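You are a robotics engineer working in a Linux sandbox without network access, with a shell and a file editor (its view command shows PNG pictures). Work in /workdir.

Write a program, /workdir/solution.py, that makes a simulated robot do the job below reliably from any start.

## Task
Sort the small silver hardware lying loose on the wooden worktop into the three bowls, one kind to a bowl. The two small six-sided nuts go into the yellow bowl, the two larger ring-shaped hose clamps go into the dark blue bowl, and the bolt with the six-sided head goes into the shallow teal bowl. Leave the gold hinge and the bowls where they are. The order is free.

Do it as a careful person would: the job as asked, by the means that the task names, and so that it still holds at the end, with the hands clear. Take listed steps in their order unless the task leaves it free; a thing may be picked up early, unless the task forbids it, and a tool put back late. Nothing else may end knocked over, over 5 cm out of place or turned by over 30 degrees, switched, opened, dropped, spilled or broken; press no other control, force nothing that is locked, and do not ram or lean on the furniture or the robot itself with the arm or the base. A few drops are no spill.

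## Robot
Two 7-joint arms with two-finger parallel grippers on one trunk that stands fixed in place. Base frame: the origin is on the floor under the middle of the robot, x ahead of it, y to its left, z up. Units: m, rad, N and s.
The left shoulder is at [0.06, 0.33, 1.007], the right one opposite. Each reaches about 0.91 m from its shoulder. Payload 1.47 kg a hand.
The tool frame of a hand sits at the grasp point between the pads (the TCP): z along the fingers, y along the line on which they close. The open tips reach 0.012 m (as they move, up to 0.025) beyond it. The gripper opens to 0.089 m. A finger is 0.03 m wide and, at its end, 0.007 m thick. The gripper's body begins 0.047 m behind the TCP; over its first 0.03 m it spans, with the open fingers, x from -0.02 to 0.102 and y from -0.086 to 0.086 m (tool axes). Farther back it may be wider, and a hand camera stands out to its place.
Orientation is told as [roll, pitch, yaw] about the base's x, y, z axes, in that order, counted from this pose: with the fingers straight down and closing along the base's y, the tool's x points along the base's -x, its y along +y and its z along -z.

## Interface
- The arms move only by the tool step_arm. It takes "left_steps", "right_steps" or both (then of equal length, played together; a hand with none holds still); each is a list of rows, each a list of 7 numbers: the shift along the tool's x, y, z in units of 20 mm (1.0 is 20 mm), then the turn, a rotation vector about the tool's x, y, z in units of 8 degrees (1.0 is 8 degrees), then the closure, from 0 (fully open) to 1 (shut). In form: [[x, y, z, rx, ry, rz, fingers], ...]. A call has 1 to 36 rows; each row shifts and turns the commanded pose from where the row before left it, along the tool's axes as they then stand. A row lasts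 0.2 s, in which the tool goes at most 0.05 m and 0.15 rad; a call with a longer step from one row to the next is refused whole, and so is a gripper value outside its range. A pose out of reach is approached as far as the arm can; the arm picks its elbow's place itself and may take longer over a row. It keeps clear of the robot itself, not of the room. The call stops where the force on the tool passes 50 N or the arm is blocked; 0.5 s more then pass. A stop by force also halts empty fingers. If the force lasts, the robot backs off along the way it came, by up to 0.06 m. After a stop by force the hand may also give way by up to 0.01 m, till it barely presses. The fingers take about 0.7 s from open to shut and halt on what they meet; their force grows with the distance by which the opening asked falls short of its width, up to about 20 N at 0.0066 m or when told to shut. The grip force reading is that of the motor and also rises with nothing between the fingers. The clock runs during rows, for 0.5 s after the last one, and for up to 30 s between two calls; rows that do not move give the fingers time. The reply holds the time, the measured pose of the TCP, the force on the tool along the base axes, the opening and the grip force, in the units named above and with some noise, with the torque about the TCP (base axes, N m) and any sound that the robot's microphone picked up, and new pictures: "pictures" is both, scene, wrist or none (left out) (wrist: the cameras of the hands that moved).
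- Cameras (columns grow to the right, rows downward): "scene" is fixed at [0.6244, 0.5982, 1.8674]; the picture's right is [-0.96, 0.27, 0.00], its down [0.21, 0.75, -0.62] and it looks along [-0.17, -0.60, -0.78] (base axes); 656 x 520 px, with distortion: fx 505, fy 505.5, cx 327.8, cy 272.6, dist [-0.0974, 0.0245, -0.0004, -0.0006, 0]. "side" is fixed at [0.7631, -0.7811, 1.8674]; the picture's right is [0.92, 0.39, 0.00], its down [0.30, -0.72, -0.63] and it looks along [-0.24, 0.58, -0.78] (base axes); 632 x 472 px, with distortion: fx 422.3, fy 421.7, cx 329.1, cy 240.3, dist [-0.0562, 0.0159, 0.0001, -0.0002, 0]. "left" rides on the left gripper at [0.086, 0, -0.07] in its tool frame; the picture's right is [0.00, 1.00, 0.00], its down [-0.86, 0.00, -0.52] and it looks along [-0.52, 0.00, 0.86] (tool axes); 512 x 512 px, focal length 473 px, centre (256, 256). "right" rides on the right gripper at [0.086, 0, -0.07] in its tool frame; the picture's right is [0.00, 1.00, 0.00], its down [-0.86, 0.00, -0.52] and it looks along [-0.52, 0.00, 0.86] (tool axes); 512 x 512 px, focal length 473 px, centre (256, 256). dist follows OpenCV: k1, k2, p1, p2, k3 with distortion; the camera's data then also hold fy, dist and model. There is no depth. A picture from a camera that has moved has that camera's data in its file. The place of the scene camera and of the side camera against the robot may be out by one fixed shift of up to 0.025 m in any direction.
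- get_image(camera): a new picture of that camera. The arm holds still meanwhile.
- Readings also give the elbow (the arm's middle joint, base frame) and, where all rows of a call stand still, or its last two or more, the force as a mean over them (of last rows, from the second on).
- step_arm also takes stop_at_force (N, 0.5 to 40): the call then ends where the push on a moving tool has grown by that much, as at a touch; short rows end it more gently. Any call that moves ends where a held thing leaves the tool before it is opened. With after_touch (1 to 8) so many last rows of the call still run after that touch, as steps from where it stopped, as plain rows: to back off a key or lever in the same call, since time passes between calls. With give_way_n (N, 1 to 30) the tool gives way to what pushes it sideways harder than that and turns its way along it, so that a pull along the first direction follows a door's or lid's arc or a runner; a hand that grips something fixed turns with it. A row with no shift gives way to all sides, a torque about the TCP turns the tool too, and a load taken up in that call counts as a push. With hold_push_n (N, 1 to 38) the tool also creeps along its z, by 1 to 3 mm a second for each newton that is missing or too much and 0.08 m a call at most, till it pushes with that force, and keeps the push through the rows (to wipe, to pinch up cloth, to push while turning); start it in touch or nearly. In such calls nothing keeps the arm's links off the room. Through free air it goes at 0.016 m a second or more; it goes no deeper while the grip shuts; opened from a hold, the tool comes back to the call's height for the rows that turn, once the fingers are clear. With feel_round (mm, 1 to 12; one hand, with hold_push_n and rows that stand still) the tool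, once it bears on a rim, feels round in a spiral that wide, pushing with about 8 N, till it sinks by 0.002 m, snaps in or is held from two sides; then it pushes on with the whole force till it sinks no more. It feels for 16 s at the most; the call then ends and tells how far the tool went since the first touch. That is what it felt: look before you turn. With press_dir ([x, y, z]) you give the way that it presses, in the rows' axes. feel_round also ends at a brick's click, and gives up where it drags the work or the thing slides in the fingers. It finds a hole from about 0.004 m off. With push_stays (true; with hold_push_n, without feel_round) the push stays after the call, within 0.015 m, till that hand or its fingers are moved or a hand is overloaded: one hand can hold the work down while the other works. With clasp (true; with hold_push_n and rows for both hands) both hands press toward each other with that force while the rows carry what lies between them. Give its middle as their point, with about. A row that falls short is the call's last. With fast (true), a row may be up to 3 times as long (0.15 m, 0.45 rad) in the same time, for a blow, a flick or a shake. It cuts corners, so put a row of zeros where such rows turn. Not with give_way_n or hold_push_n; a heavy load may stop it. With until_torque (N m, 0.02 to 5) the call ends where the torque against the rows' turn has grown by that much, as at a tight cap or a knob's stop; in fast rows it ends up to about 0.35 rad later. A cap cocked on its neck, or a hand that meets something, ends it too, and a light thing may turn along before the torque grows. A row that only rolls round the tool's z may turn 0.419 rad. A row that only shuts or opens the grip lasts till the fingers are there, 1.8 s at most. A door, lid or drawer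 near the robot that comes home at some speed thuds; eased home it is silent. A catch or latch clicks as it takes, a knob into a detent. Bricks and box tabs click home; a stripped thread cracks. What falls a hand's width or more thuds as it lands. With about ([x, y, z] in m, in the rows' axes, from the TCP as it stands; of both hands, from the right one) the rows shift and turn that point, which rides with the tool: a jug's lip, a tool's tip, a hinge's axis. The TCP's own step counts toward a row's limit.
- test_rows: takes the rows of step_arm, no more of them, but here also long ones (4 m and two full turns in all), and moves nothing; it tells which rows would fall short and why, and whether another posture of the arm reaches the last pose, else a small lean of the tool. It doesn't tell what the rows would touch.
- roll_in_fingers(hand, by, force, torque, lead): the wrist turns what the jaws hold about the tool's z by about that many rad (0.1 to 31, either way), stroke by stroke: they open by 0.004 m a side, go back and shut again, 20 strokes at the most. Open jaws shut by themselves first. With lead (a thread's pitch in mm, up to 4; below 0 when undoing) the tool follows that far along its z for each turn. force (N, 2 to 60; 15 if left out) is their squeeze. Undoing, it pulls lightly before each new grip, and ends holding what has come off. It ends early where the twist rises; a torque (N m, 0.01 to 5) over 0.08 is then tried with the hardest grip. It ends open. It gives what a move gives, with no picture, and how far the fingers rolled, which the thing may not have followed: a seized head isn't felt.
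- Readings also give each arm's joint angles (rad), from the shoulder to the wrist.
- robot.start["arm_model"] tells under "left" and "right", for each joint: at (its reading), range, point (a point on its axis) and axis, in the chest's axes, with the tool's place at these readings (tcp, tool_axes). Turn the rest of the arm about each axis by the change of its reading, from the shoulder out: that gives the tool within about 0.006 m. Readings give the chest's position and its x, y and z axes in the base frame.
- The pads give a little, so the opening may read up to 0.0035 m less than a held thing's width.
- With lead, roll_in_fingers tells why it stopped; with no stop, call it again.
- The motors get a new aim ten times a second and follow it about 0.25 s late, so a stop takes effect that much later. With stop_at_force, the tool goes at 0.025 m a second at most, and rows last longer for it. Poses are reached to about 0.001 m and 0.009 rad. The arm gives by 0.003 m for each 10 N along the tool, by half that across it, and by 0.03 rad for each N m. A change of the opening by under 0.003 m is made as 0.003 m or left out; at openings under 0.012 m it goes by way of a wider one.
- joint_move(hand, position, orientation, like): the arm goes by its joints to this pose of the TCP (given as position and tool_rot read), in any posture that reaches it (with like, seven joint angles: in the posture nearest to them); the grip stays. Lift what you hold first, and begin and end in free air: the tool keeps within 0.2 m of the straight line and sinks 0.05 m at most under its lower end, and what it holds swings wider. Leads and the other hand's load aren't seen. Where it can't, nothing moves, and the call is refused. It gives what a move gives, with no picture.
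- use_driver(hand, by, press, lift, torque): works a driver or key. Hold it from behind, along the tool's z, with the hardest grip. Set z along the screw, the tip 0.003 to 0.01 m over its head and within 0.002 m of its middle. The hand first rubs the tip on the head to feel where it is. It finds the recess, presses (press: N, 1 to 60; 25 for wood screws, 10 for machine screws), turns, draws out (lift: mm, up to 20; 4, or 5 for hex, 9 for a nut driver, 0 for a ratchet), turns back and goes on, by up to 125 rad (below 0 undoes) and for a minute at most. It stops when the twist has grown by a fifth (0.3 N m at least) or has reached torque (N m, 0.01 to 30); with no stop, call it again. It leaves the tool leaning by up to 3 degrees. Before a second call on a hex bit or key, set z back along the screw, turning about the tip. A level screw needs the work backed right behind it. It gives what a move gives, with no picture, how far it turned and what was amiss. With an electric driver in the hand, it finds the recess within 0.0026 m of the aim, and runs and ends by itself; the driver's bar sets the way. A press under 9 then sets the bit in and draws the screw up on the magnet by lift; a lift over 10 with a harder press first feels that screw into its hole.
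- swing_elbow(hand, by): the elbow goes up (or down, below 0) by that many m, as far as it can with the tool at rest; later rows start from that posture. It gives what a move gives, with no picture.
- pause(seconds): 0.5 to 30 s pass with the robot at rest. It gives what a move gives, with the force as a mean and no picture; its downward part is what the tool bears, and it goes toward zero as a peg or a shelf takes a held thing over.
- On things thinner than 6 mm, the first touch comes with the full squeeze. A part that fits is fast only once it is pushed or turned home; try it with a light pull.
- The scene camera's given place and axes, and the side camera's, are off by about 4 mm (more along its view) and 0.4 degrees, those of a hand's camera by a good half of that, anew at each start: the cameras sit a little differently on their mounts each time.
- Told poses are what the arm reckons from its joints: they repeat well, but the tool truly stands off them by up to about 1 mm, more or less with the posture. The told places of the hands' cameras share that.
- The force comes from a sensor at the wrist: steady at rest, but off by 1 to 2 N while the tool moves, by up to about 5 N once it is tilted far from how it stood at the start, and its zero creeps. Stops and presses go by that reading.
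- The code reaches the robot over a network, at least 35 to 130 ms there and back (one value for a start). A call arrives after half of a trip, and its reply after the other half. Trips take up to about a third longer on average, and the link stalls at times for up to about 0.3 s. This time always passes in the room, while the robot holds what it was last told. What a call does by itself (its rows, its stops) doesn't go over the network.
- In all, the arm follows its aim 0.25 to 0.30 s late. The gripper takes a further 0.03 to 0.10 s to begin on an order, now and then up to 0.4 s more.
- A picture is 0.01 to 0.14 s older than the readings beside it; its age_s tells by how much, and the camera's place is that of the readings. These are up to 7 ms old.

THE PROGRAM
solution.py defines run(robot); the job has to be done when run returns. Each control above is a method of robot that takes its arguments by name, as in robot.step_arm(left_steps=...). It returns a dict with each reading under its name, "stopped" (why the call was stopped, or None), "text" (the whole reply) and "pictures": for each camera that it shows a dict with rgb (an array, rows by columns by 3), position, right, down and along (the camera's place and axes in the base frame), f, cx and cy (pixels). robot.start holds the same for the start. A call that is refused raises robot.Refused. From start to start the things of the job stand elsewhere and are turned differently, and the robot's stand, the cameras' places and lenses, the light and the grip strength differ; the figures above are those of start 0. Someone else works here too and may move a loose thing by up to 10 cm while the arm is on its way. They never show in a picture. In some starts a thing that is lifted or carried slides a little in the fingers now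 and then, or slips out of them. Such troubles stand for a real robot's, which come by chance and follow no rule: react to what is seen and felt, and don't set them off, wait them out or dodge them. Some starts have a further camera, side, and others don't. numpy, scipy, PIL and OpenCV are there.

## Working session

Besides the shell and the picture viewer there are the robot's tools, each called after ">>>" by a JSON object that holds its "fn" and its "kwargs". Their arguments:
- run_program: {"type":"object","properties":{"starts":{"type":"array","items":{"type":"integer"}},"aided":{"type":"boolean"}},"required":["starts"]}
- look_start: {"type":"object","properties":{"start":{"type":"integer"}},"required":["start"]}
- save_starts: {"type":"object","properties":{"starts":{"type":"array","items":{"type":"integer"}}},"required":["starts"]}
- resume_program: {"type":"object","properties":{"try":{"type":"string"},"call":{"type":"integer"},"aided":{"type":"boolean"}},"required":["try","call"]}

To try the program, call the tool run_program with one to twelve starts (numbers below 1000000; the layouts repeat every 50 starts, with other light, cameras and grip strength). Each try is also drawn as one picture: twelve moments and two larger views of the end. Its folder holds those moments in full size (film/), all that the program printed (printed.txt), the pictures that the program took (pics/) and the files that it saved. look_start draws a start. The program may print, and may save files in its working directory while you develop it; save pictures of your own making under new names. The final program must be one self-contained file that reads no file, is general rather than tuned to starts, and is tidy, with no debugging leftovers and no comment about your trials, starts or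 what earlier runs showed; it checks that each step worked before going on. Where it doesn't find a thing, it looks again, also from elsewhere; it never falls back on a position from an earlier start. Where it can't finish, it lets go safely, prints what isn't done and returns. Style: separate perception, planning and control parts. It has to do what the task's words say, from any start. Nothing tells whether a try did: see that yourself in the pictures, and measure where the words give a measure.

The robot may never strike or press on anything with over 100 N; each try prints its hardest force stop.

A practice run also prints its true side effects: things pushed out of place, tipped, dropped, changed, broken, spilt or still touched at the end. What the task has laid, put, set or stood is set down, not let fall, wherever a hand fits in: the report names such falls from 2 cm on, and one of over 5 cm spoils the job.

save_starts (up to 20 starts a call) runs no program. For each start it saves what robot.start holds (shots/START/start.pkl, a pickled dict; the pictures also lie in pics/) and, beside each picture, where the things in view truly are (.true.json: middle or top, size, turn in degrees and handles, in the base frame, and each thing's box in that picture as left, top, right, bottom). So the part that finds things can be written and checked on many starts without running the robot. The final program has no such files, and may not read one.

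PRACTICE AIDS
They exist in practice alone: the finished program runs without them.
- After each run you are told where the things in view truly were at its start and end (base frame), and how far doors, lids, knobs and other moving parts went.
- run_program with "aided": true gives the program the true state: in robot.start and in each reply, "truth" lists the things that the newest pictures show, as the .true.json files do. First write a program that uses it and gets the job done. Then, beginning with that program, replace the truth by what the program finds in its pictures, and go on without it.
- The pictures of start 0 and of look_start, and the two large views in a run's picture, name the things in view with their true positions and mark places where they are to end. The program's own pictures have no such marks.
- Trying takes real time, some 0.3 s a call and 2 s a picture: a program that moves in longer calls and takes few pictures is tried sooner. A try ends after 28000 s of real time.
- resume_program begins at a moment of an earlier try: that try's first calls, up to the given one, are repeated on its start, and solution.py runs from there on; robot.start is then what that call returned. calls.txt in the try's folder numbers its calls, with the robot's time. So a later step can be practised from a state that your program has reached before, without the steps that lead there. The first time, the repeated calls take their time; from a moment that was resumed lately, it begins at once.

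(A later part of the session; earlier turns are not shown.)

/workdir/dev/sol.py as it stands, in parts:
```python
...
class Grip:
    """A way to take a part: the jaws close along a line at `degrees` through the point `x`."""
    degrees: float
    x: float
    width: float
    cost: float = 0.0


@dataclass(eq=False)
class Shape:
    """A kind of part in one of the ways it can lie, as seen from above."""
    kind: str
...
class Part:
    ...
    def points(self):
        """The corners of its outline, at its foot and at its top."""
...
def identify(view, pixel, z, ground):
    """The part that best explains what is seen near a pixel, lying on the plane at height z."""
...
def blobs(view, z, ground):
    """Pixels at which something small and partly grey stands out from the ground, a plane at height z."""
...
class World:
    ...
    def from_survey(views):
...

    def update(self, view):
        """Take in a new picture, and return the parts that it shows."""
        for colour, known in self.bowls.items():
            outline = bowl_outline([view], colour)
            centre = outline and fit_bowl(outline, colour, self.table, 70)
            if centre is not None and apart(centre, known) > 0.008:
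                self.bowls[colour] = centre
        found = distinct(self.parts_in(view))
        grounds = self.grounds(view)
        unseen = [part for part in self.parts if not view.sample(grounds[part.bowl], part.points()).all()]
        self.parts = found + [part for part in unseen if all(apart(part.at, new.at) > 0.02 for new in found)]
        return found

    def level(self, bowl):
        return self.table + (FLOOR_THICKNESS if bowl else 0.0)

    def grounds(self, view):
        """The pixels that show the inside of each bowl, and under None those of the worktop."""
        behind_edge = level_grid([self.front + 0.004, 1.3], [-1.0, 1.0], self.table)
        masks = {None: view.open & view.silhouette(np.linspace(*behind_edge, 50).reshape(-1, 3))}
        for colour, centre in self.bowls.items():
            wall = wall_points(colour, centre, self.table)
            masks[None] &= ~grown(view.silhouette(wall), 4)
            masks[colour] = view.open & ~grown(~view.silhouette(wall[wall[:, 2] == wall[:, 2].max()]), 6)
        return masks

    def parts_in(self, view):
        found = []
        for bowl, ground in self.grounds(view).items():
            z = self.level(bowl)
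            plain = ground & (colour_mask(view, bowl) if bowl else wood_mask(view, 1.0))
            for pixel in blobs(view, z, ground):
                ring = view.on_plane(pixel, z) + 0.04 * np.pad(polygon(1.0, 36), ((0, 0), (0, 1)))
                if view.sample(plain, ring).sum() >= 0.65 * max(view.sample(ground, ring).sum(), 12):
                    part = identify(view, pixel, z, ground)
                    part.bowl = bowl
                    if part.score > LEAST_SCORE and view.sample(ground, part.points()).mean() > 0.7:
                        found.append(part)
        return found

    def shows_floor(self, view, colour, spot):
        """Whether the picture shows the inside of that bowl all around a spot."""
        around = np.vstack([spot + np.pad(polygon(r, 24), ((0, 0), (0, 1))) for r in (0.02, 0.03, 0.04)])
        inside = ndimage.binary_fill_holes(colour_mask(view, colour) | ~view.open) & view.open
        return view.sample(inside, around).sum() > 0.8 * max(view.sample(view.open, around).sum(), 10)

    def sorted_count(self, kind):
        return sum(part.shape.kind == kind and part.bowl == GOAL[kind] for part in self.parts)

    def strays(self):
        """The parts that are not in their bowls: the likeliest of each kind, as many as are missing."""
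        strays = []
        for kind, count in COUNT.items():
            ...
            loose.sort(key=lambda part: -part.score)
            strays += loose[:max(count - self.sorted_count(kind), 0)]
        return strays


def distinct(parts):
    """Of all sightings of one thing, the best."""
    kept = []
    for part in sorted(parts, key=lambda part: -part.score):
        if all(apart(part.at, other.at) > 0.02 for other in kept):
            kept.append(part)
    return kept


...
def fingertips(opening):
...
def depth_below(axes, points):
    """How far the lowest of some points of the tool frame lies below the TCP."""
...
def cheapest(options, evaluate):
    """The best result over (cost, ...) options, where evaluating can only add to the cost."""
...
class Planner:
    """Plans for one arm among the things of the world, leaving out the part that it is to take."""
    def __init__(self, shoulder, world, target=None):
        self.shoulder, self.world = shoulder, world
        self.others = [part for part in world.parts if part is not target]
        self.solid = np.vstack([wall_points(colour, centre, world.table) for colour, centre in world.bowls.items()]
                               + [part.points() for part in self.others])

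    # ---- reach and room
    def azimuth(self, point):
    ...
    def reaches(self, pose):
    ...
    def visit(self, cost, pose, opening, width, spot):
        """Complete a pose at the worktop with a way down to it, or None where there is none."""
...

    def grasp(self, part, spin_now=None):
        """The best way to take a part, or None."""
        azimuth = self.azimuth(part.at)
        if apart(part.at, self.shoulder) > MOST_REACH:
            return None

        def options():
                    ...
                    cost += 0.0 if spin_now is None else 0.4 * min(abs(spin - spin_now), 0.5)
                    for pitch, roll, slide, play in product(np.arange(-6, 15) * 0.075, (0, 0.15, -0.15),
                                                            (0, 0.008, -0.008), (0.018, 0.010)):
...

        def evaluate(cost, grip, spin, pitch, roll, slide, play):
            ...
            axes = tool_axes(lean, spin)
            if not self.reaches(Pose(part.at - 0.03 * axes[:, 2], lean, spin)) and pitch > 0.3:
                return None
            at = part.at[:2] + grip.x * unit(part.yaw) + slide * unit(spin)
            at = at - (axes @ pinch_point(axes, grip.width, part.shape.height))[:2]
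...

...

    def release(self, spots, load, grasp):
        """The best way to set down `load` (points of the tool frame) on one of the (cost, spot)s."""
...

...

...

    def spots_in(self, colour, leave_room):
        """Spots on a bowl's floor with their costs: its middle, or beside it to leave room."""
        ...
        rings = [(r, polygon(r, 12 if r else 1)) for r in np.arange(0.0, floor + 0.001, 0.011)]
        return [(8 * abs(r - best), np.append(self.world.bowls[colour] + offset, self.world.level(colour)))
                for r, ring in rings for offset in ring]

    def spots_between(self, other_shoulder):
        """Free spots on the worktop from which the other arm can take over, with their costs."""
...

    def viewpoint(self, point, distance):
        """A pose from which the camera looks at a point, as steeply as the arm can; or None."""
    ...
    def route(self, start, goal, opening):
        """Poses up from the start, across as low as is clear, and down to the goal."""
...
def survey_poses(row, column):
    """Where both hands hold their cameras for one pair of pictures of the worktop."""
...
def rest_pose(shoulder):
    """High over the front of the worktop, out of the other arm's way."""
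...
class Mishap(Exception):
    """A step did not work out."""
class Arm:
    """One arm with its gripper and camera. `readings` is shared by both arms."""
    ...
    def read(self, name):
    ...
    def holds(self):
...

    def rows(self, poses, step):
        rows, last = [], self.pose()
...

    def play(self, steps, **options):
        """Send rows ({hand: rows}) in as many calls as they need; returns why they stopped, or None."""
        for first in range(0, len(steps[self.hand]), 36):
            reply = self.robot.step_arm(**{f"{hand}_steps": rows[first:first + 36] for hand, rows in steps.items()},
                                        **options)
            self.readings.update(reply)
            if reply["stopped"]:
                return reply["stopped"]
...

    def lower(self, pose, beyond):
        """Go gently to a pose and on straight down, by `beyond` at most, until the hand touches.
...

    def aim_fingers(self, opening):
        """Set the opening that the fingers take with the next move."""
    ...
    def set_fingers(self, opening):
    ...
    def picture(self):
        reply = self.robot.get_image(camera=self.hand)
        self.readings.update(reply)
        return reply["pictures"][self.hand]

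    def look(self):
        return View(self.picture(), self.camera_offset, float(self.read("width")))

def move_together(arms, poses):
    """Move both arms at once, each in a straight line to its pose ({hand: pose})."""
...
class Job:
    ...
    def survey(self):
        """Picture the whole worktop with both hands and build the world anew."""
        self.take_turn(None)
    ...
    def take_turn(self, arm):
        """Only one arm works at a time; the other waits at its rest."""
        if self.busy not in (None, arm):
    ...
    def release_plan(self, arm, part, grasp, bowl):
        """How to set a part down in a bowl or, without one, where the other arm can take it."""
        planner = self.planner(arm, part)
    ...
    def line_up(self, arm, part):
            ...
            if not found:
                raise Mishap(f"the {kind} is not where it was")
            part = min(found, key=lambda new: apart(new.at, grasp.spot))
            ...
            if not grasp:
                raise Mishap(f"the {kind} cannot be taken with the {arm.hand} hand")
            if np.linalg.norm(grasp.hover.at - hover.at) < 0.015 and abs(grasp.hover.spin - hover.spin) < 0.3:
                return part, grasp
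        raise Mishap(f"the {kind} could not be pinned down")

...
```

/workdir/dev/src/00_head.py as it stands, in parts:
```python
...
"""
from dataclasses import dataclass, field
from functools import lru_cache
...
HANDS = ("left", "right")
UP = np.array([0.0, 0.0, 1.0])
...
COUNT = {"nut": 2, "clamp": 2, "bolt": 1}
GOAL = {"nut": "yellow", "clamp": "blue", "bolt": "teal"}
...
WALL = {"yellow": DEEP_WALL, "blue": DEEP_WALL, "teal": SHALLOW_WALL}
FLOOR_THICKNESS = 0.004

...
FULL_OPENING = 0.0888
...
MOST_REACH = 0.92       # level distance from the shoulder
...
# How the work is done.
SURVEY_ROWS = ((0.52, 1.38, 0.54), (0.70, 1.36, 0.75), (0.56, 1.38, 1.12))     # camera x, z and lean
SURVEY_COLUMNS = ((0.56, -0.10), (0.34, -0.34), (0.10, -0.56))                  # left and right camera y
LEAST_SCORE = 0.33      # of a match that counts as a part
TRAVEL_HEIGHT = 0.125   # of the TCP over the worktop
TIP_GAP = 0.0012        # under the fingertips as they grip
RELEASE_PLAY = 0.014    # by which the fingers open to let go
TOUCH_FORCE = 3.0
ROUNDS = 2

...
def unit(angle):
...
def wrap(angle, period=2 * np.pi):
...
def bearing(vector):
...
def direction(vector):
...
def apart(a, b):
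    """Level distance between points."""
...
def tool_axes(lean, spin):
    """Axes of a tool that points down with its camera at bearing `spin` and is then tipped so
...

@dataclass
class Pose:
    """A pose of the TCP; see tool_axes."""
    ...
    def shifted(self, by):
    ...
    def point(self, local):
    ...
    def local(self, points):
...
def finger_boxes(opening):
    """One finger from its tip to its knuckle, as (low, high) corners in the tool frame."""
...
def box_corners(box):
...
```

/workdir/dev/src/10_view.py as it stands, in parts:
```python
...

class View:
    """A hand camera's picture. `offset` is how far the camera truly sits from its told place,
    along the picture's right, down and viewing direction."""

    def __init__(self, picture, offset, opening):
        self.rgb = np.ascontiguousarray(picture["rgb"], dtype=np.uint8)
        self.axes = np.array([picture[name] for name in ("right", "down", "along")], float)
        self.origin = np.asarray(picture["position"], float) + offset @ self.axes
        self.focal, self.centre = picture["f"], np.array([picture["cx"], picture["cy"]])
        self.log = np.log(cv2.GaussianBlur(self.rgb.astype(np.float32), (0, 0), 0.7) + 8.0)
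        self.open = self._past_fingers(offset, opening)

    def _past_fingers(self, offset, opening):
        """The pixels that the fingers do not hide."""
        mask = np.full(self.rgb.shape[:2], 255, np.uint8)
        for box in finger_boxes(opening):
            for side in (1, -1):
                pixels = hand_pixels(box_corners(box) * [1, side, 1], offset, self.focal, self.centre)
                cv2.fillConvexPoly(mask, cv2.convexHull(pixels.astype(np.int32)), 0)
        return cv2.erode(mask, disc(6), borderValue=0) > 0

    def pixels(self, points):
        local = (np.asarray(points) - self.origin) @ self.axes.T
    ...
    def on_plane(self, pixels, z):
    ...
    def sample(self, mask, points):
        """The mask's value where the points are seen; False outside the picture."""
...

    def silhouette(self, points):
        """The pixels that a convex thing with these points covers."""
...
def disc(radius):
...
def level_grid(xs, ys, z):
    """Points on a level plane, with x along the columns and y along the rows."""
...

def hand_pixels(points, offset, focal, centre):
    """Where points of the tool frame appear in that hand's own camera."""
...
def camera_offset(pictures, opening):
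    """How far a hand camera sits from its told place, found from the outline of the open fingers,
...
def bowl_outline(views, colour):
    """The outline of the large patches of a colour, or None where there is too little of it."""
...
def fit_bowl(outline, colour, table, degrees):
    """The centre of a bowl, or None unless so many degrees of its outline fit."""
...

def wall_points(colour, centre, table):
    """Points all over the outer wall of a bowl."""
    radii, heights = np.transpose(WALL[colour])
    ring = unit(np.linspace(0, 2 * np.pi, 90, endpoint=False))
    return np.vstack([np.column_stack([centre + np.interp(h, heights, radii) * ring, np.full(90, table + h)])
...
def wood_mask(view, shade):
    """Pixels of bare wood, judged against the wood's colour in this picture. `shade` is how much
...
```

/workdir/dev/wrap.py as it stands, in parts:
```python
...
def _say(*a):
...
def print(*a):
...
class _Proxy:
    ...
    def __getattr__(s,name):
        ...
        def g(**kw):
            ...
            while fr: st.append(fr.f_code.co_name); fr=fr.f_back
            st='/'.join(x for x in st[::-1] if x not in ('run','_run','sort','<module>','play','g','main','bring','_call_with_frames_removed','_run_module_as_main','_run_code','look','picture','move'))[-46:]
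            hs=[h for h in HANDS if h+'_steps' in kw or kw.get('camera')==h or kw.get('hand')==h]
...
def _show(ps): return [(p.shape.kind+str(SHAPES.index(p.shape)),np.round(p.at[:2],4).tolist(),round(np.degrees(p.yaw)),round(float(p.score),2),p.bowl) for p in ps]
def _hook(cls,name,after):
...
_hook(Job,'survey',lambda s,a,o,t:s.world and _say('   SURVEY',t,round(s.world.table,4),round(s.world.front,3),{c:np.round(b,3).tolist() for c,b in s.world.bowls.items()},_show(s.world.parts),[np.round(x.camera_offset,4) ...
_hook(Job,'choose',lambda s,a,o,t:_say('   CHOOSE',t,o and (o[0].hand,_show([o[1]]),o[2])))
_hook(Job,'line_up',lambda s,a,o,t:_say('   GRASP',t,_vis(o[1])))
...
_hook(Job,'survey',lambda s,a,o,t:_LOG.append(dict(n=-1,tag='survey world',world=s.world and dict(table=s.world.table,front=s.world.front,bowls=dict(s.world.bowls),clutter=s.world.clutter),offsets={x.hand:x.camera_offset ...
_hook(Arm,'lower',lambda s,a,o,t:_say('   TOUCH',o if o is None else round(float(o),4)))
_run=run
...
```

View /workdir/dev/a.png

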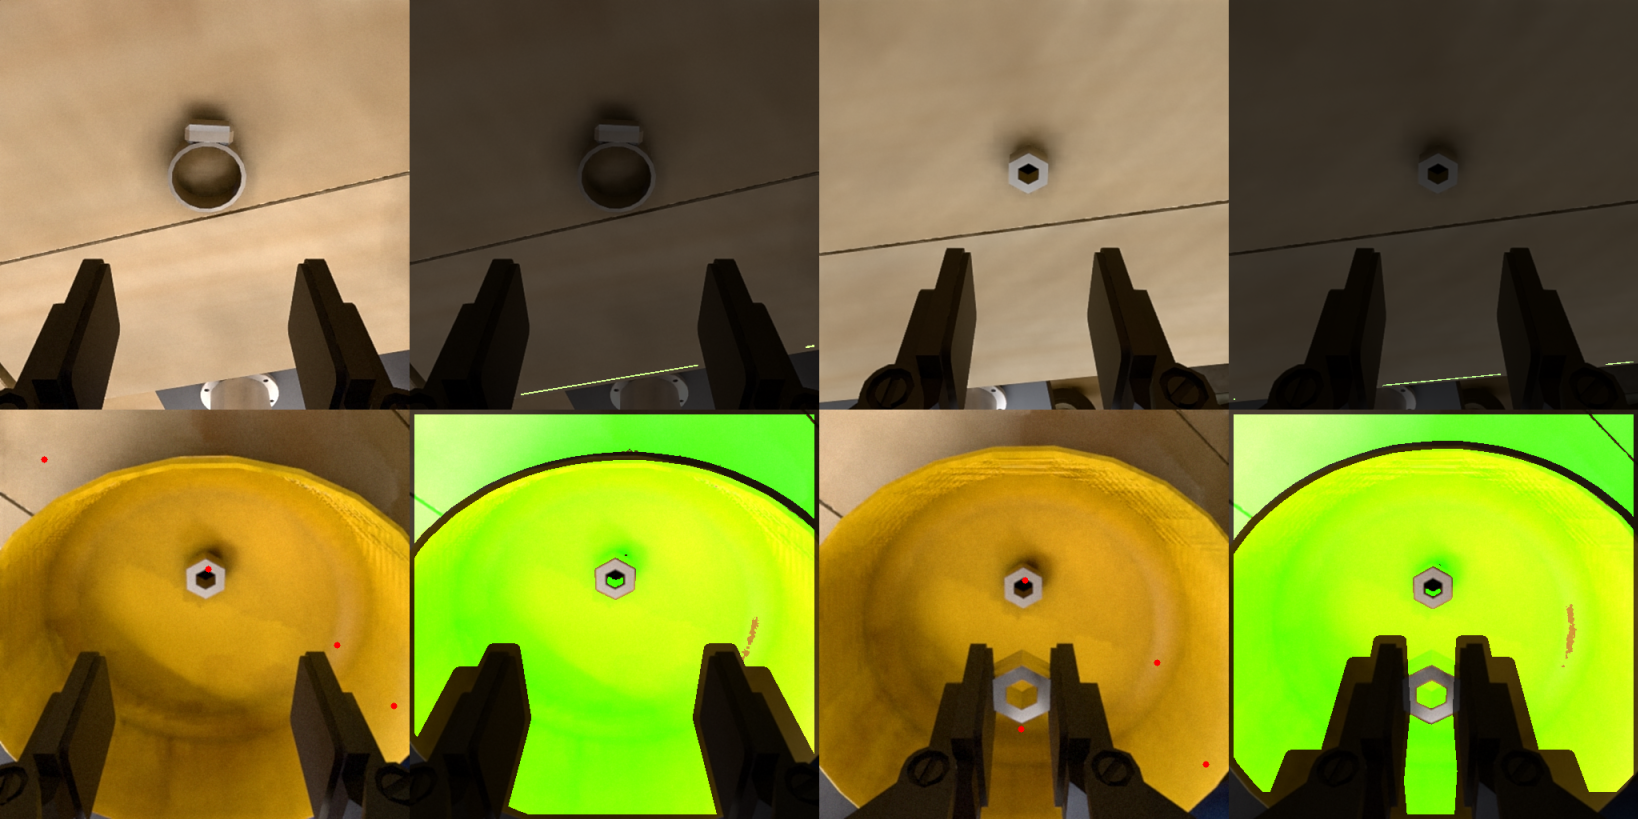

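```bash
cd /workdir/dev; python - <<'E'
p='src/10_view.py'; s=open(p).read()
a=s.index('class View:'); b=s.index('    def pixels(')
s=s[:a]+'''class View:
    """A hand camera's picture. `offset` is how far the camera truly sits from its told place,
    along the picture's right, down and viewing direction."""

    def __init__(self, picture, offset, opening, loaded=False):
        self.rgb = np.ascontiguousarray(picture["rgb"], dtype=np.uint8)
        self.axes = np.array([picture[name] for name in ("right", "down", "along")], float)
        self.origin = np.asarray(picture["position"], float) + offset @ self.axes
        self.focal, self.centre = picture["f"], np.array([picture["cx"], picture["cy"]])
        self.log = np.log(cv2.GaussianBlur(self.rgb.astype(np.float32), (0, 0), 0.7) + 8.0)
        self.open = self._past_fingers(offset, opening, loaded)

    def _past_fingers(self, offset, opening, loaded):
        """The pixels that neither the fingers nor their load hide."""
        mask = np.full(self.rgb.shape[:2], 255, np.uint8)
        load = [np.array([[-0.04, 0.0, 0.0], [0.03, opening / 2, 0.034]])] if loaded else []
        for box, side in product([*finger_boxes(opening), *load], (1, -1)):
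            pixels = hand_pixels(box_corners(box) * [1, side, 1], offset, self.focal, self.centre)
            cv2.fillConvexPoly(mask, cv2.convexHull(pixels.astype(np.int32)), 0)
        return cv2.erode(mask, disc(6), borderValue=0) > 0

'''+s[b:]
s=s.replace('''def wall_points(colour, centre, table):
    """Points all over the outer wall of a bowl."""
    radii, heights = np.transpose(WALL[colour])
''','''def wall_points(colour, centre, table, inset=0.0):
    """Points all over the outer wall of a bowl, or so far inside it."""
    radii, heights = np.transpose(np.subtract(WALL[colour], (inset, 0.0)))
''')
open(p,'w').write(s)

p='src/30_world.py'; s=open(p).read()
a=s.index('    def update('); b=s.index('    def level(')
s=s[:a]+'''    def update(self, view):
        """Take in a new picture, and return the parts that it shows."""
        for colour, known in self.bowls.items():
            outline = bowl_outline([view], colour)
            centre = outline and fit_bowl(outline, colour, self.table, 70)
            if centre is not None and apart(centre, known) > 0.008:
                self.bowls[colour] = centre
                for part in self.parts:
                    part.at[:2] += (centre - known) * (part.bowl == colour)
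        found = distinct(self.parts_in(view))
        worktop = self.grounds(view)[None]

        def gone(part):
            steep = apart(part.at, view.origin) < 0.8 * (view.origin[2] - part.at[2])
            return not part.bowl and steep and view.sample(worktop, part.points()).all()

        self.parts = found + [part for part in self.parts
                              if not gone(part) and all(apart(part.at, new.at) > SAME_PLACE for new in found)]
        return found

'''+s[b:]
s=s.replace('''        behind_edge = level_grid([self.front + 0.004, 1.3], [-1.0, 1.0], self.table)
        masks = {None: view.open & view.silhouette(np.linspace(*behind_edge, 50).reshape(-1, 3))}
''','''        pixels = np.dstack(np.indices(view.open.shape)[::-1])
        masks = {None: view.open & (view.on_plane(pixels, self.table)[..., 0] > self.front + 0.004)}
''')
a=s.index('    def parts_in('); b=s.index('    def sorted_count(')
s=s[:a]+'''    def parts_in(self, view):
        found, wood = [], wood_mask(view, 1.0)
        for bowl, ground in self.grounds(view).items():
            z = self.level(bowl)
            for pixel in blobs(view, z, ground):
                place = view.on_plane(pixel, z + 0.008)
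                if bowl:
                    possible = apart(place, self.bowls[bowl]) < WALL[bowl][1][0]
                else:
                    possible = view.share(wood, ground, circle(place, 0.04)) > 0.65
                if possible and apart(place, view.origin) < 1.3 * (view.origin[2] - z):
                    part = identify(view, pixel, z, ground)
                    part.bowl = bowl
                    if part.score > LEAST_SCORE and view.sample(ground, part.points()).mean() > 0.7:
                        found.append(part)
        return found

    def shows(self, view, bowl, spot):
        """Whether the picture shows the inside of that bowl (or, for None, wood) around a spot."""
        mask = tinted(view, bowl) if bowl else wood_mask(view, 1.3)
        return view.share(mask, view.open, np.vstack([circle(spot, r) for r in (0.02, 0.03, 0.04)])) > 0.6

'''+s[b:]
s=s.replace('''        """The parts that are not in their bowls: the likeliest of each kind, as many as are missing."""
''','''        """The parts that are not in their bowls; doubtful ones only as far as some are missing."""
''').replace('''            strays += loose[:max(count - self.sorted_count(kind), 0)]
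''','''            strays += [part for rank, part in enumerate(loose)
                       if rank < count - self.sorted_count(kind) or part.score > SURE_SCORE]
''').replace("apart(part.at, other.at) > 0.02","apart(part.at, other.at) > SAME_PLACE")
open(p,'w').write(s)

p='src/10_view.py'; s=open(p).read()
s=s.replace('''    def silhouette(self''','''    def share(self, mask, among, points):
        """Of the points that are seen in the mask `among`, the share that is also in `mask`."""
        return self.sample(mask & among, points).sum() / max(self.sample(among, points).sum(), len(points) / 4)

    def silhouette(self''')
s=s.replace('''def hand_pixels(''','''def circle(centre, radius):
    """Points on a level circle."""
    return centre + np.pad(radius * unit(np.arange(36) * np.pi / 18), ((0, 0), (0, 1)))


def hand_pixels(''')
s=s.replace('''@dataclass
class Outline''','''def tinted(view, colour):
    """Pixels that may belong to a bowl of that colour, even where glare makes it pale."""
    red, green, blue = np.moveaxis(view.log, -1, 0)
    if colour == "yellow":
        return (green - blue > 0.6) & (red > green - 0.05)
    if colour == "blue":
        return (blue - green > 0.1) & (green - red < 2 * (blue - green) + 0.1)
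    return (green - red > 0.2) & (blue - green < 0.28)


@dataclass
class Outline''')
open(p,'w').write(s)

p='src/00_head.py'; s=open(p).read()
s=s.replace('''LEAST_SCORE = 0.33      # of a match that counts as a part
''','''LEAST_SCORE = 0.33      # of a match that may be a part
SURE_SCORE = 0.5        # of a match that is beyond doubt
SAME_PLACE = 0.018      # within which two sightings are of one thing
''').replace("FLOOR_THICKNESS = 0.004","BOWL_THICKNESS = 0.004").replace("ROUNDS = 2","ROUNDS = 4              # of surveying and sorting\nMOVES = 14              # in a round\nTRIES = 5               # at one place")
s=s.replace('''SURVEY_ROWS = ((0.52, 1.38, 0.54), (0.70, 1.36, 0.75), (0.56, 1.38, 1.12))     # camera x, z and lean
SURVEY_COLUMNS = ((0.56, -0.10), (0.34, -0.34), (0.10, -0.56))                  # left and right camera y
''','''SURVEYS = (             # rows of (camera x, camera z, lean) and columns of (left y, right y)
    (((0.52, 1.38, 0.54), (0.70, 1.36, 0.75), (0.56, 1.38, 1.12)), ((0.56, -0.10), (0.34, -0.34), (0.10, -0.56))),
    (((0.46, 1.34, 0.60), (0.62, 1.34, 0.60), (0.70, 1.36, 1.00)), ((0.56, 0.0), (0.44, -0.22), (0.22, -0.44), (0.0, -0.56))),
)
''')
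open(p,'w').write(s)
for p in ('src/30_world.py',): 
    s=open(p).read().replace('FLOOR_THICKNESS','BOWL_THICKNESS'); open(p,'w').write(s)

p='src/40_plan.py'; s=open(p).read()
s=s.replace('''        self.others = [part for part in world.parts if part is not target]
        self.solid = np.vstack([wall_points(colour, centre, world.table) for colour, centre in world.bowls.items()]
                               + [part.points() for part in self.others])
''','''        self.parts = np.vstack([np.zeros((0, 3))] + [part.points() for part in world.parts if part is not target])
        self.solid = np.vstack([self.parts] + [wall_points(colour, centre, world.table, inset)
                                               for colour, centre in world.bowls.items() for inset in (0, BOWL_THICKNESS)])
''')
s=s.replace('''    def grasp(self, part, spin_now=None):
        """The best way to take a part, or None."""
''','''    def grasp(self, part, failed_spins, spin_now=None):
        """The best way to take a part, or None. It favours the present spin and shuns failed ones."""
''').replace('''                    for pitch, roll, slide, play in''','''                    cost += sum(0.6 * (abs(spin - failed) < 0.25) for failed in failed_spins)
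                    for pitch, roll, slide, play in''')
s=s.replace('''            if not self.reaches(Pose(part.at - 0.03 * axes[:, 2], lean, spin)) and pitch > 0.3:
                return None
''','')
a=s.index('    def release('); b=s.index('    def spots_in(')
s=s[:a]+'''    def release(self, spots, part, grasp):
        """The best way to set a gripped part down on one of some (cost, spot)s, or None."""
        load = grasp.pose.local(part.points())
        lowest = np.vstack([load, fingertips(grasp.width)])

        def options():
            for pitch in np.arange(14) * 0.075:
                tilt = np.arccos(np.clip(tool_axes([pitch, 0.0], 0.0)[2] @ grasp.pose.axes[2], -1, 1))
                for (cost, spot), turn in product(spots, (0, 0.4, -0.4, 0.9, -0.9)):
                    if apart(spot, self.shoulder) < MOST_REACH:
                        spin = self.azimuth(spot) + turn
                        yield cost + 0.3 * pitch + 0.7 * tilt + 0.3 * abs(turn), spot, pitch * unit(spin), spin

        def evaluate(cost, spot, lean, spin):
            axes = tool_axes(lean, spin)
            pose = Pose([*(spot - axes @ load.mean(axis=0))[:2], spot[2] + depth_below(axes, lowest)], lean, spin)
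            gap = apart(pose.point(load)[:, None], self.parts[apart(self.parts, spot) < 0.06]).min(initial=0.02)
            if gap < 0.005:
                return None
            return self.visit(cost + 50 * (0.02 - gap), pose, grasp.width + RELEASE_PLAY, grasp.width, spot)

        return cheapest(options(), evaluate)

'''+s[b:]
s=s.replace('''        return [(8 * abs(r - best), np.append(self.world.bowls[colour] + offset, self.world.level(colour)))
                for r, ring in rings for offset in ring]
''','''        spots = [(20 * abs(r - best), np.append(self.world.bowls[colour] + offset, self.world.level(colour)))
                 for r, ring in rings for offset in ring]
        return [(cost, spot) for cost, spot in spots if apart(self.parts, spot).min(initial=1.0) > 0.02]
''')
a=s.index('    def spots_between('); b=s.index('    def viewpoint(')
s=s[:a]+'''    def spots_on_worktop(self, near, within):
        """Free spots on the worktop with their costs, best no farther than `within` from a point."""
        spots = level_grid(np.arange(self.world.front + 0.06, 0.85, 0.03), np.arange(-0.6, 0.61, 0.03),
                           self.world.table).reshape(-1, 3)
        for colour, centre in self.world.bowls.items():
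            spots = spots[apart(spots, centre) > WALL[colour][-1][0]]
        things = np.vstack([self.solid, self.world.clutter])
        free = [(apart(things, spot).min(), spot) for spot in spots if apart(spot, near) < within + 0.2]
        return [(4 * max(apart(spot, near) - within, 0.0) + 20 * max(0.08 - room, 0.0), spot)
                for room, spot in free if room > 0.04]

'''+s[b:]
s=s.replace('''    cost: float
    spot: np.ndarray
''','''    cost: float
    spot: np.ndarray

    def resembles(self, other):
        return np.linalg.norm(self.hover.at - other.hover.at) < 0.015 and abs(self.hover.spin - other.hover.spin) < 0.3
''')
open(p,'w').write(s)

p='src/50_control.py'; s=open(p).read()
s=s.replace('''            reply = self.robot.step_arm(**{f"{hand}_steps": rows[first:first + 36] for hand, rows in steps.items()},
                                        **options)
            self.readings.update(reply)
''','''            reply = self.call("step_arm", **{f"{hand}_steps": rows[first:first + 36] for hand, rows in steps.items()},
                              **options)
''')
s=s.replace('''    def play(self, steps''','''    def call(self, control, **arguments):
        try:
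            reply = getattr(self.robot, control)(**arguments)
        except self.robot.Refused as refusal:
            raise Mishap(f"{control} was refused ({refusal})") from refusal
        self.readings.update(reply)
        return reply

    def play(self, steps''')
a=s.index('    def lower('); b=s.index('    def aim_fingers(')
s=s[:a]+'''    def creep(self, pose, step=0.005):
        """Go slowly to a pose, but stop at a touch; tells whether it stopped."""
        return bool(self.play({self.hand: self.rows([pose], step)}, stop_at_force=TOUCH_FORCE))

    def touch_down(self, pose):
        """Go gently to a pose and on straight down until the hand touches. Returns how far above
        the pose that was, or None without a touch."""
        if self.creep(pose.shifted(0.005 * UP)) or self.creep(pose.shifted(-0.01 * UP), 0.0012):
            return self.pose().at[2] - pose.at[2]
        return None

    def untwist(self):
        """Bring the joints back to the plain elbow-up posture where the upper arm has wound round."""
        if abs(self.read("joint angles")[2]) > 1.4:
            first = -np.sign(self.shoulder[1]) * bearing(self.pose().at - self.shoulder)
            with suppress(Mishap):
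                self.call("joint_move", hand=self.hand, position=self.read("position").tolist(),
                          orientation=self.read("tool_rot").tolist(), like=[float(first), -0.4, 0, 1.6, 0, 1.6, 0])

'''+s[b:]
s=s.replace('''        reply = self.robot.get_image(camera=self.hand)
        self.readings.update(reply)
        return reply["pictures"][self.hand]
''','''        return self.call("get_image", camera=self.hand)["pictures"][self.hand]
''').replace('float(self.read("width")))','float(self.read("width")), self.holds())')
open(p,'w').write(s)
p='src/00_head.py'; s=open(p).read()
s=s.replace("from dataclasses","from contextlib import suppress\nfrom dataclasses")
open(p,'w').write(s)
E
cat > src/60_task.py <<'E'


# =====================================================================================
# Task
# =====================================================================================

class Job:
    def __init__(self, robot):
        readings = dict(robot.start)
        self.arms = [Arm(robot, readings, hand) for hand in HANDS]
        self.world = None
        self.busy = None        # the arm that is away from its rest
        self.failures = []      # (place, spin) of the grasps that came to nothing

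    def sort(self):
        """Survey, sort what was found and check the bowls; again, from elsewhere, while any is missing."""
        for turn in range(ROUNDS):
            with retrying():
                self.survey(*SURVEYS[turn % len(SURVEYS)])
                for _ in range(MOVES):
                    move = self.choose()
                    if not move:
                        break
                    with retrying():
                        self.bring(*move)
                self.check_bowls()
                if not self.missing():
                    return

    def missing(self):
        done = {kind: self.world.sorted_count(kind) if self.world else 0 for kind in COUNT}
        return {kind: count - done[kind] for kind, count in COUNT.items() if done[kind] < count}

    # ---- looking

    def survey(self, rows, columns):
        """Picture the whole worktop with both hands and build the world anew."""
        self.take_turn(None)
        for arm in self.arms:
            arm.aim_fingers(FULL_OPENING)
        rests = {arm.hand: rest_pose(arm.shoulder) for arm in self.arms}
        move_together(self.arms, rests)
        pictures = {arm: [] for arm in self.arms}
        for index, row in enumerate(rows):
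            for column in columns[::-1 if index % 2 else 1]:
                move_together(self.arms, survey_poses(row, column))
                for arm in self.arms:
                    pictures[arm].append(arm.picture())
        move_together(self.arms, rests)
        views = []
        for arm in self.arms:
            arm.untwist()
            opening = float(arm.read("width"))
            arm.camera_offset = camera_offset(pictures[arm], opening)
            views += [View(picture, arm.camera_offset, opening) for picture in pictures[arm]]
        self.world = World.from_survey(views)
        if not self.world:
            raise Mishap("no bowl is in sight")

    def look_at(self, arm, point, distance):
        """Look at a place from above; returns the parts seen, or None if there is no such view."""
        pose = self.planner(arm).viewpoint(np.append(point[:2], self.world.table), distance)
        if not pose:
            return None
        if not arm.holds():
            arm.aim_fingers(FULL_OPENING)
        self.travel(arm, pose)
        return self.world.update(arm.look())

    def check_bowls(self):
        """Count what lies in each bowl by a new look into it."""
        for colour in self.world.bowls:
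            arm = min(self.arms, key=lambda arm: apart(arm.shoulder, self.world.bowls[colour]) - 0.15 * (arm is self.busy))
            self.take_turn(arm)
            self.world.parts = [part for part in self.world.parts if part.bowl != colour]
            self.look_at(arm, self.world.bowls[colour], 0.3)

    # ---- moving

    def planner(self, arm, target=None):
        return Planner(arm.shoulder, self.world, target)

    def travel(self, arm, goal):
        opening = max(float(arm.read("width")), (1.0 - arm.closure) * FULL_OPENING)
        arm.move(self.planner(arm).route(arm.pose(), goal, opening))

    def take_turn(self, arm):
        """Only one arm works at a time; the other waits at its rest."""
        if self.busy not in (None, arm):
            self.travel(self.busy, rest_pose(self.busy.shoulder))
            self.busy.untwist()
        self.busy = arm

    # ---- choosing

    def failed_spins(self, part):
        return [spin for place, spin in self.failures if apart(place, part.at) < SAME_PLACE]

    def grasp_plan(self, arm, part, spin_now=None):
        return self.planner(arm, part).grasp(part, self.failed_spins(part), spin_now)

    def release_plan(self, arm, part, grasp, bowl):
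        """How to set a part down in a bowl or, without one, where the other arm can take it."""
        planner = self.planner(arm, part)
        if bowl:
            spots = planner.spots_in(bowl, leave_room=COUNT[part.shape.kind] > 1)
        else:
            spots = planner.spots_on_worktop(next(other for other in self.arms if other is not arm).shoulder, 0.6)
        return planner.release(spots, part, grasp)

    def choose(self):
        """The easiest next move: an arm, a part, its grasp and its bowl (None to pass it on)."""
        moves = []
        for part, arm in product(self.world.strays(), self.arms):
            goal, failed = GOAL[part.shape.kind], len(self.failed_spins(part))
            grasp = goal in self.world.bowls and failed < TRIES and self.grasp_plan(arm, part)
            for bowl in (goal, None) if grasp else ():
                release = self.release_plan(arm, part, grasp, bowl)
                if release:
                    cost = grasp.cost + release.cost + (0 if bowl else 2.5) + 0.5 * apart(part.at, arm.shoulder)
                    moves.append((cost + failed + 0.3 * (arm is not self.busy), arm, part, grasp, bowl))
                    break
        return min(moves, key=lambda move: move[0])[1:] if moves else None

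    # ---- one part

    def bring(self, arm, part, grasp, bowl):
        """Take one part to its bowl. After a mishap, the hand is emptied and looks around."""
        self.take_turn(arm)
        try:
            part, grasp = self.line_up(arm, part, grasp)
            self.pick(arm, part, grasp)
            self.put(arm, part, grasp, bowl)
        except Mishap:
            self.failures.append((part.at, grasp.pose.spin))
            if arm.holds():
                self.put_back(arm, part, grasp)
            self.look_at(arm, arm.pose().at, 0.36)
            raise

    def sight(self, arm, part):
        """Look for a part again, near where it was; None if it is not in the picture."""
        found = [new for new in self.world.update(arm.look())
                 if new.shape.kind == part.shape.kind and new.bowl != GOAL[part.shape.kind]]
        return min(found, key=lambda new: apart(new.at, part.at), default=None)

    def line_up(self, arm, part, grasp):
        """Come down toward a part until the camera confirms the grasp from close by."""
        kind, been_close = part.shape.kind, False
        for _ in range(5):
            arm.aim_fingers(grasp.opening)
            self.travel(arm, grasp.hover)
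            self.world.parts = [other for other in self.world.parts if apart(other.at, part.at) > SAME_PLACE]
            part = self.sight(arm, part)
            if not part:
                raise Mishap(f"the {kind} is not where it was")
            former, grasp = grasp, self.grasp_plan(arm, part, grasp.pose.spin)
            if not grasp:
                raise Mishap(f"the {kind} cannot be taken with the {arm.hand} hand")
            if grasp.resembles(former):
                arm.aim_fingers(grasp.opening)
                arm.move([grasp.hover])
                if been_close:
                    return part, grasp
                been_close = True
                arm.creep(grasp.pose.shifted(0.4 * (grasp.hover.at - grasp.pose.at)))
                again = self.sight(arm, part)
                if again and apart(again.at, part.at) < 0.005:
                    return part, grasp
                arm.move([grasp.hover], 0.02)
        raise Mishap(f"the {kind} could not be pinned down")

    def pick(self, arm, part, grasp):
        """Feel for the surface beside the part, grip just above it, check the grip and lift."""
        kind = part.shape.kind
        gap = grasp.pose.at[2] - part.at[2] - depth_below(grasp.pose.axes, fingertips(grasp.opening))
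        touch = arm.touch_down(grasp.pose.shifted(-gap * UP))
        if touch is None or touch > 0.006:
            arm.move([grasp.hover], 0.02)
            raise Mishap(f"the fingers did not come down beside the {kind}")
        arm.move([grasp.pose.shifted(touch * UP)])
        arm.set_fingers(0.0)
        if not arm.holds() or abs(arm.read("width") - grasp.width) > 0.01:
            arm.set_fingers(grasp.opening)
            arm.move([grasp.hover], 0.02)
            raise Mishap(f"the fingers missed the {kind}")
        self.world.parts = [other for other in self.world.parts if apart(other.at, part.at) > SAME_PLACE]
        arm.move([grasp.hover], 0.015)

    def put(self, arm, part, grasp, bowl):
        """Carry the part over its place, check that place, and set it down there."""
        kind = part.shape.kind
        for _ in range(5):
            release = self.release_plan(arm, part, grasp, bowl)
            if not release:
                break
            self.travel(arm, release.hover)
            arm.check_load()
            view = arm.look()
            self.world.update(view)
            if self.world.shows(view, bowl, release.spot):
                revised = self.release_plan(arm, part, grasp, bowl)
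                if not revised or not revised.resembles(release):
                    continue
                if self.set_down(arm, revised, bowl):
                    arm.set_fingers(0.06)
                    if all(apart(new.at, revised.spot) > 0.03 for new in self.world.update(arm.look())):
                        self.world.parts.append(Part(part.shape, revised.spot, part.yaw, LEAST_SCORE, bowl))
                    return
            self.look_at(arm, release.spot, 0.36)
        raise Mishap(f"there is no good place for the {kind}")

    def set_down(self, arm, release, bowl):
        """Lower the load until it touches and, if that is the right surface, let go. Tells whether it did."""
        arm.move([release.hover])
        touch = arm.touch_down(release.pose)
        arrived = arm.holds() and touch is not None and touch < 0.025 and self.world.shows(arm.look(), bowl, release.spot)
        if arrived:
            arm.move([arm.pose().shifted(0.001 * UP)])
            arm.set_fingers(arm.read("width") + RELEASE_PLAY)
        arm.move([release.hover], 0.015)
        if not arrived:
            arm.check_load()
        return arrived

    def put_back(self, arm, part, grasp):
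        """Set the load down on the worktop: on a free spot near by, or else where it came from."""
        planner = self.planner(arm)
        release = planner.release(planner.spots_on_worktop(arm.pose().at, 0.1), part, grasp) or grasp
        self.travel(arm, release.hover)
        arm.touch_down(release.pose)
        arm.set_fingers(arm.read("width") + RELEASE_PLAY)
        arm.move([release.hover], 0.015)


@contextmanager
def retrying():
    """Report a mishap and go on."""
    try:
        yield
    except Mishap as mishap:
        print(f"Mishap: {mishap}.")


def run(robot):
    job = Job(robot)
    job.sort()
    with retrying():
        job.take_turn(None)
    missing = job.missing()
    for kind, count in missing.items():
        print(f"Not done: {count} of {COUNT[kind]} {kind}(s) not seen in the {GOAL[kind]} bowl.")
    if not missing:
        print("Done: all parts lie in their bowls.")
E
python - <<'E'
p='/workdir/dev/src/00_head.py'; s=open(p).read()
s=s.replace("import suppress","import contextmanager, suppress"); open(p,'w').write(s)
p='/workdir/dev/src/50_control.py'; s=open(p).read()
s=s.replace('''    def rows(self''','''    def check_load(self):
        if not self.holds():
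            raise Mishap(f"the part slipped out of the {self.hand} hand")

    def rows(self''',1); open(p,'w').write(s)
p='/workdir/dev/wrap.py'; s=open(p).read()
s=s.replace("_hook(Arm,'lower'","_hook(World,'shows',lambda s,a,o,t:o or _say('   NOT SHOWN',a[1]))\n_hook(Arm,'touch_down'").replace("'bring',","'bring','call','__exit__','_run',").replace("_show([o[1]]),o[2])","_show([o[1]]),o[3])"); open(p,'w').write(s)
E
./build.sh wrap.py; cat > t8.py <<'E'
from common import *
from sol import *
import cProfile,pstats,sys
L=pickle.load(open(f'/workdir/runs/{sys.argv[1]}/log.pkl','rb')); S=[e for e in L if 'survey' in e['tag'] and e['n']>0][:18]
def go():
    off={h:camera_offset([e['pic'] for e in S if e['cam']==h],.0888) for h in HANDS}
    W=World.from_survey([View(e['pic'],off[e['cam']],.0888) for e in S]); print([(p.shape.kind,round(p.score,2),p.bowl) for p in W.parts])
cProfile.run('go()','/tmp/p'); pstats.Stats('/tmp/p').sort_stats('cumtime').print_stats(24)
E
python t8.py 006_start2 | cut -c1-150
```

```text
[('nut', np.float32(0.83), None), ('clamp', np.float32(0.8), None), ('nut', np.float32(0.75), None), ('clamp', np.float32(0.64), None), ('bolt', np.fl
Sat Dec 26 17:51:37 2026    /tmp/p

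         314314 function calls (314224 primitive calls) in 40.817 seconds

   Ordered by: cumulative time
   List reduced from 415 to 24 due to restriction <24>

   ncalls  tottime  percall  cumtime  percall filename:lineno(function)
        1    0.000    0.000   40.819   40.819 {built-in method builtins.exec}
        1    0.000    0.000   40.819   40.819 <string>:1(<module>)
        1    0.000    0.000   40.819   40.819 /workdir/dev/t8.py:5(go)
        1    0.000    0.000   39.559   39.559 /workdir/dev/sol.py:631(from_survey)
       18    0.005    0.000   36.409    2.023 /workdir/dev/sol.py:680(parts_in)
      130    0.015    0.000   34.900    0.268 /workdir/dev/sol.py:590(identify)
     2051    0.043    0.000   33.996    0.017 {built-in method builtins.max}
      390    0.130    0.000   33.841    0.087 /workdir/dev/sol.py:572(match)
     8710    0.143    0.000   33.559    0.004 /workdir/dev/sol.py:576(fit)
     8710   32.585    0.004   32.585    0.004 {matchTemplate}
     7150    0.036    0.000   25.677    0.004 /workdir/dev/sol.py:580(<genexpr>)
     2340    0.013    0.000    7.931    0.003 /workdir/dev/sol.py:581(<genexpr>)
     1003    0.017    0.000    1.521    0.002 {built-in method builtins.sum}
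        1    0.016    0.016    1.474    1.474 /workdir/dev/sol.py:413(find_clutter)
      165    0.193    0.001    1.345    0.008 /workdir/dev/sol.py:533(grey_and_shade)
     9263    1.291    0.000    1.291    0.000 {method 'reduce' of 'numpy.ufunc' objects}
        2    0.002    0.001    1.147    0.573 /workdir/dev/sol.py:259(camera_offset)
      130    0.026    0.000    1.024    0.008 /workdir/dev/sol.py:546(features)
        4    0.000    0.000    0.989    0.247 /workdir/dev/sol.py:274(contrast)
       12    0.005    0.000    0.979    0.082 /workdir/dev/sol.py:278(<genexpr>)
       16    0.001    0.000    0.975    0.061 /workdir/dev/sol.py:275(darkness)
        3    0.009    0.003    0.955    0.318 /workdir/dev/sol.py:338(bowl_outline)
       72    0.018    0.000    0.947    0.013 /workdir/dev/sol.py:603(blobs)
      248    0.043    0.000    0.697    0.003 /workdir/dev/sol.py:501(template)
```

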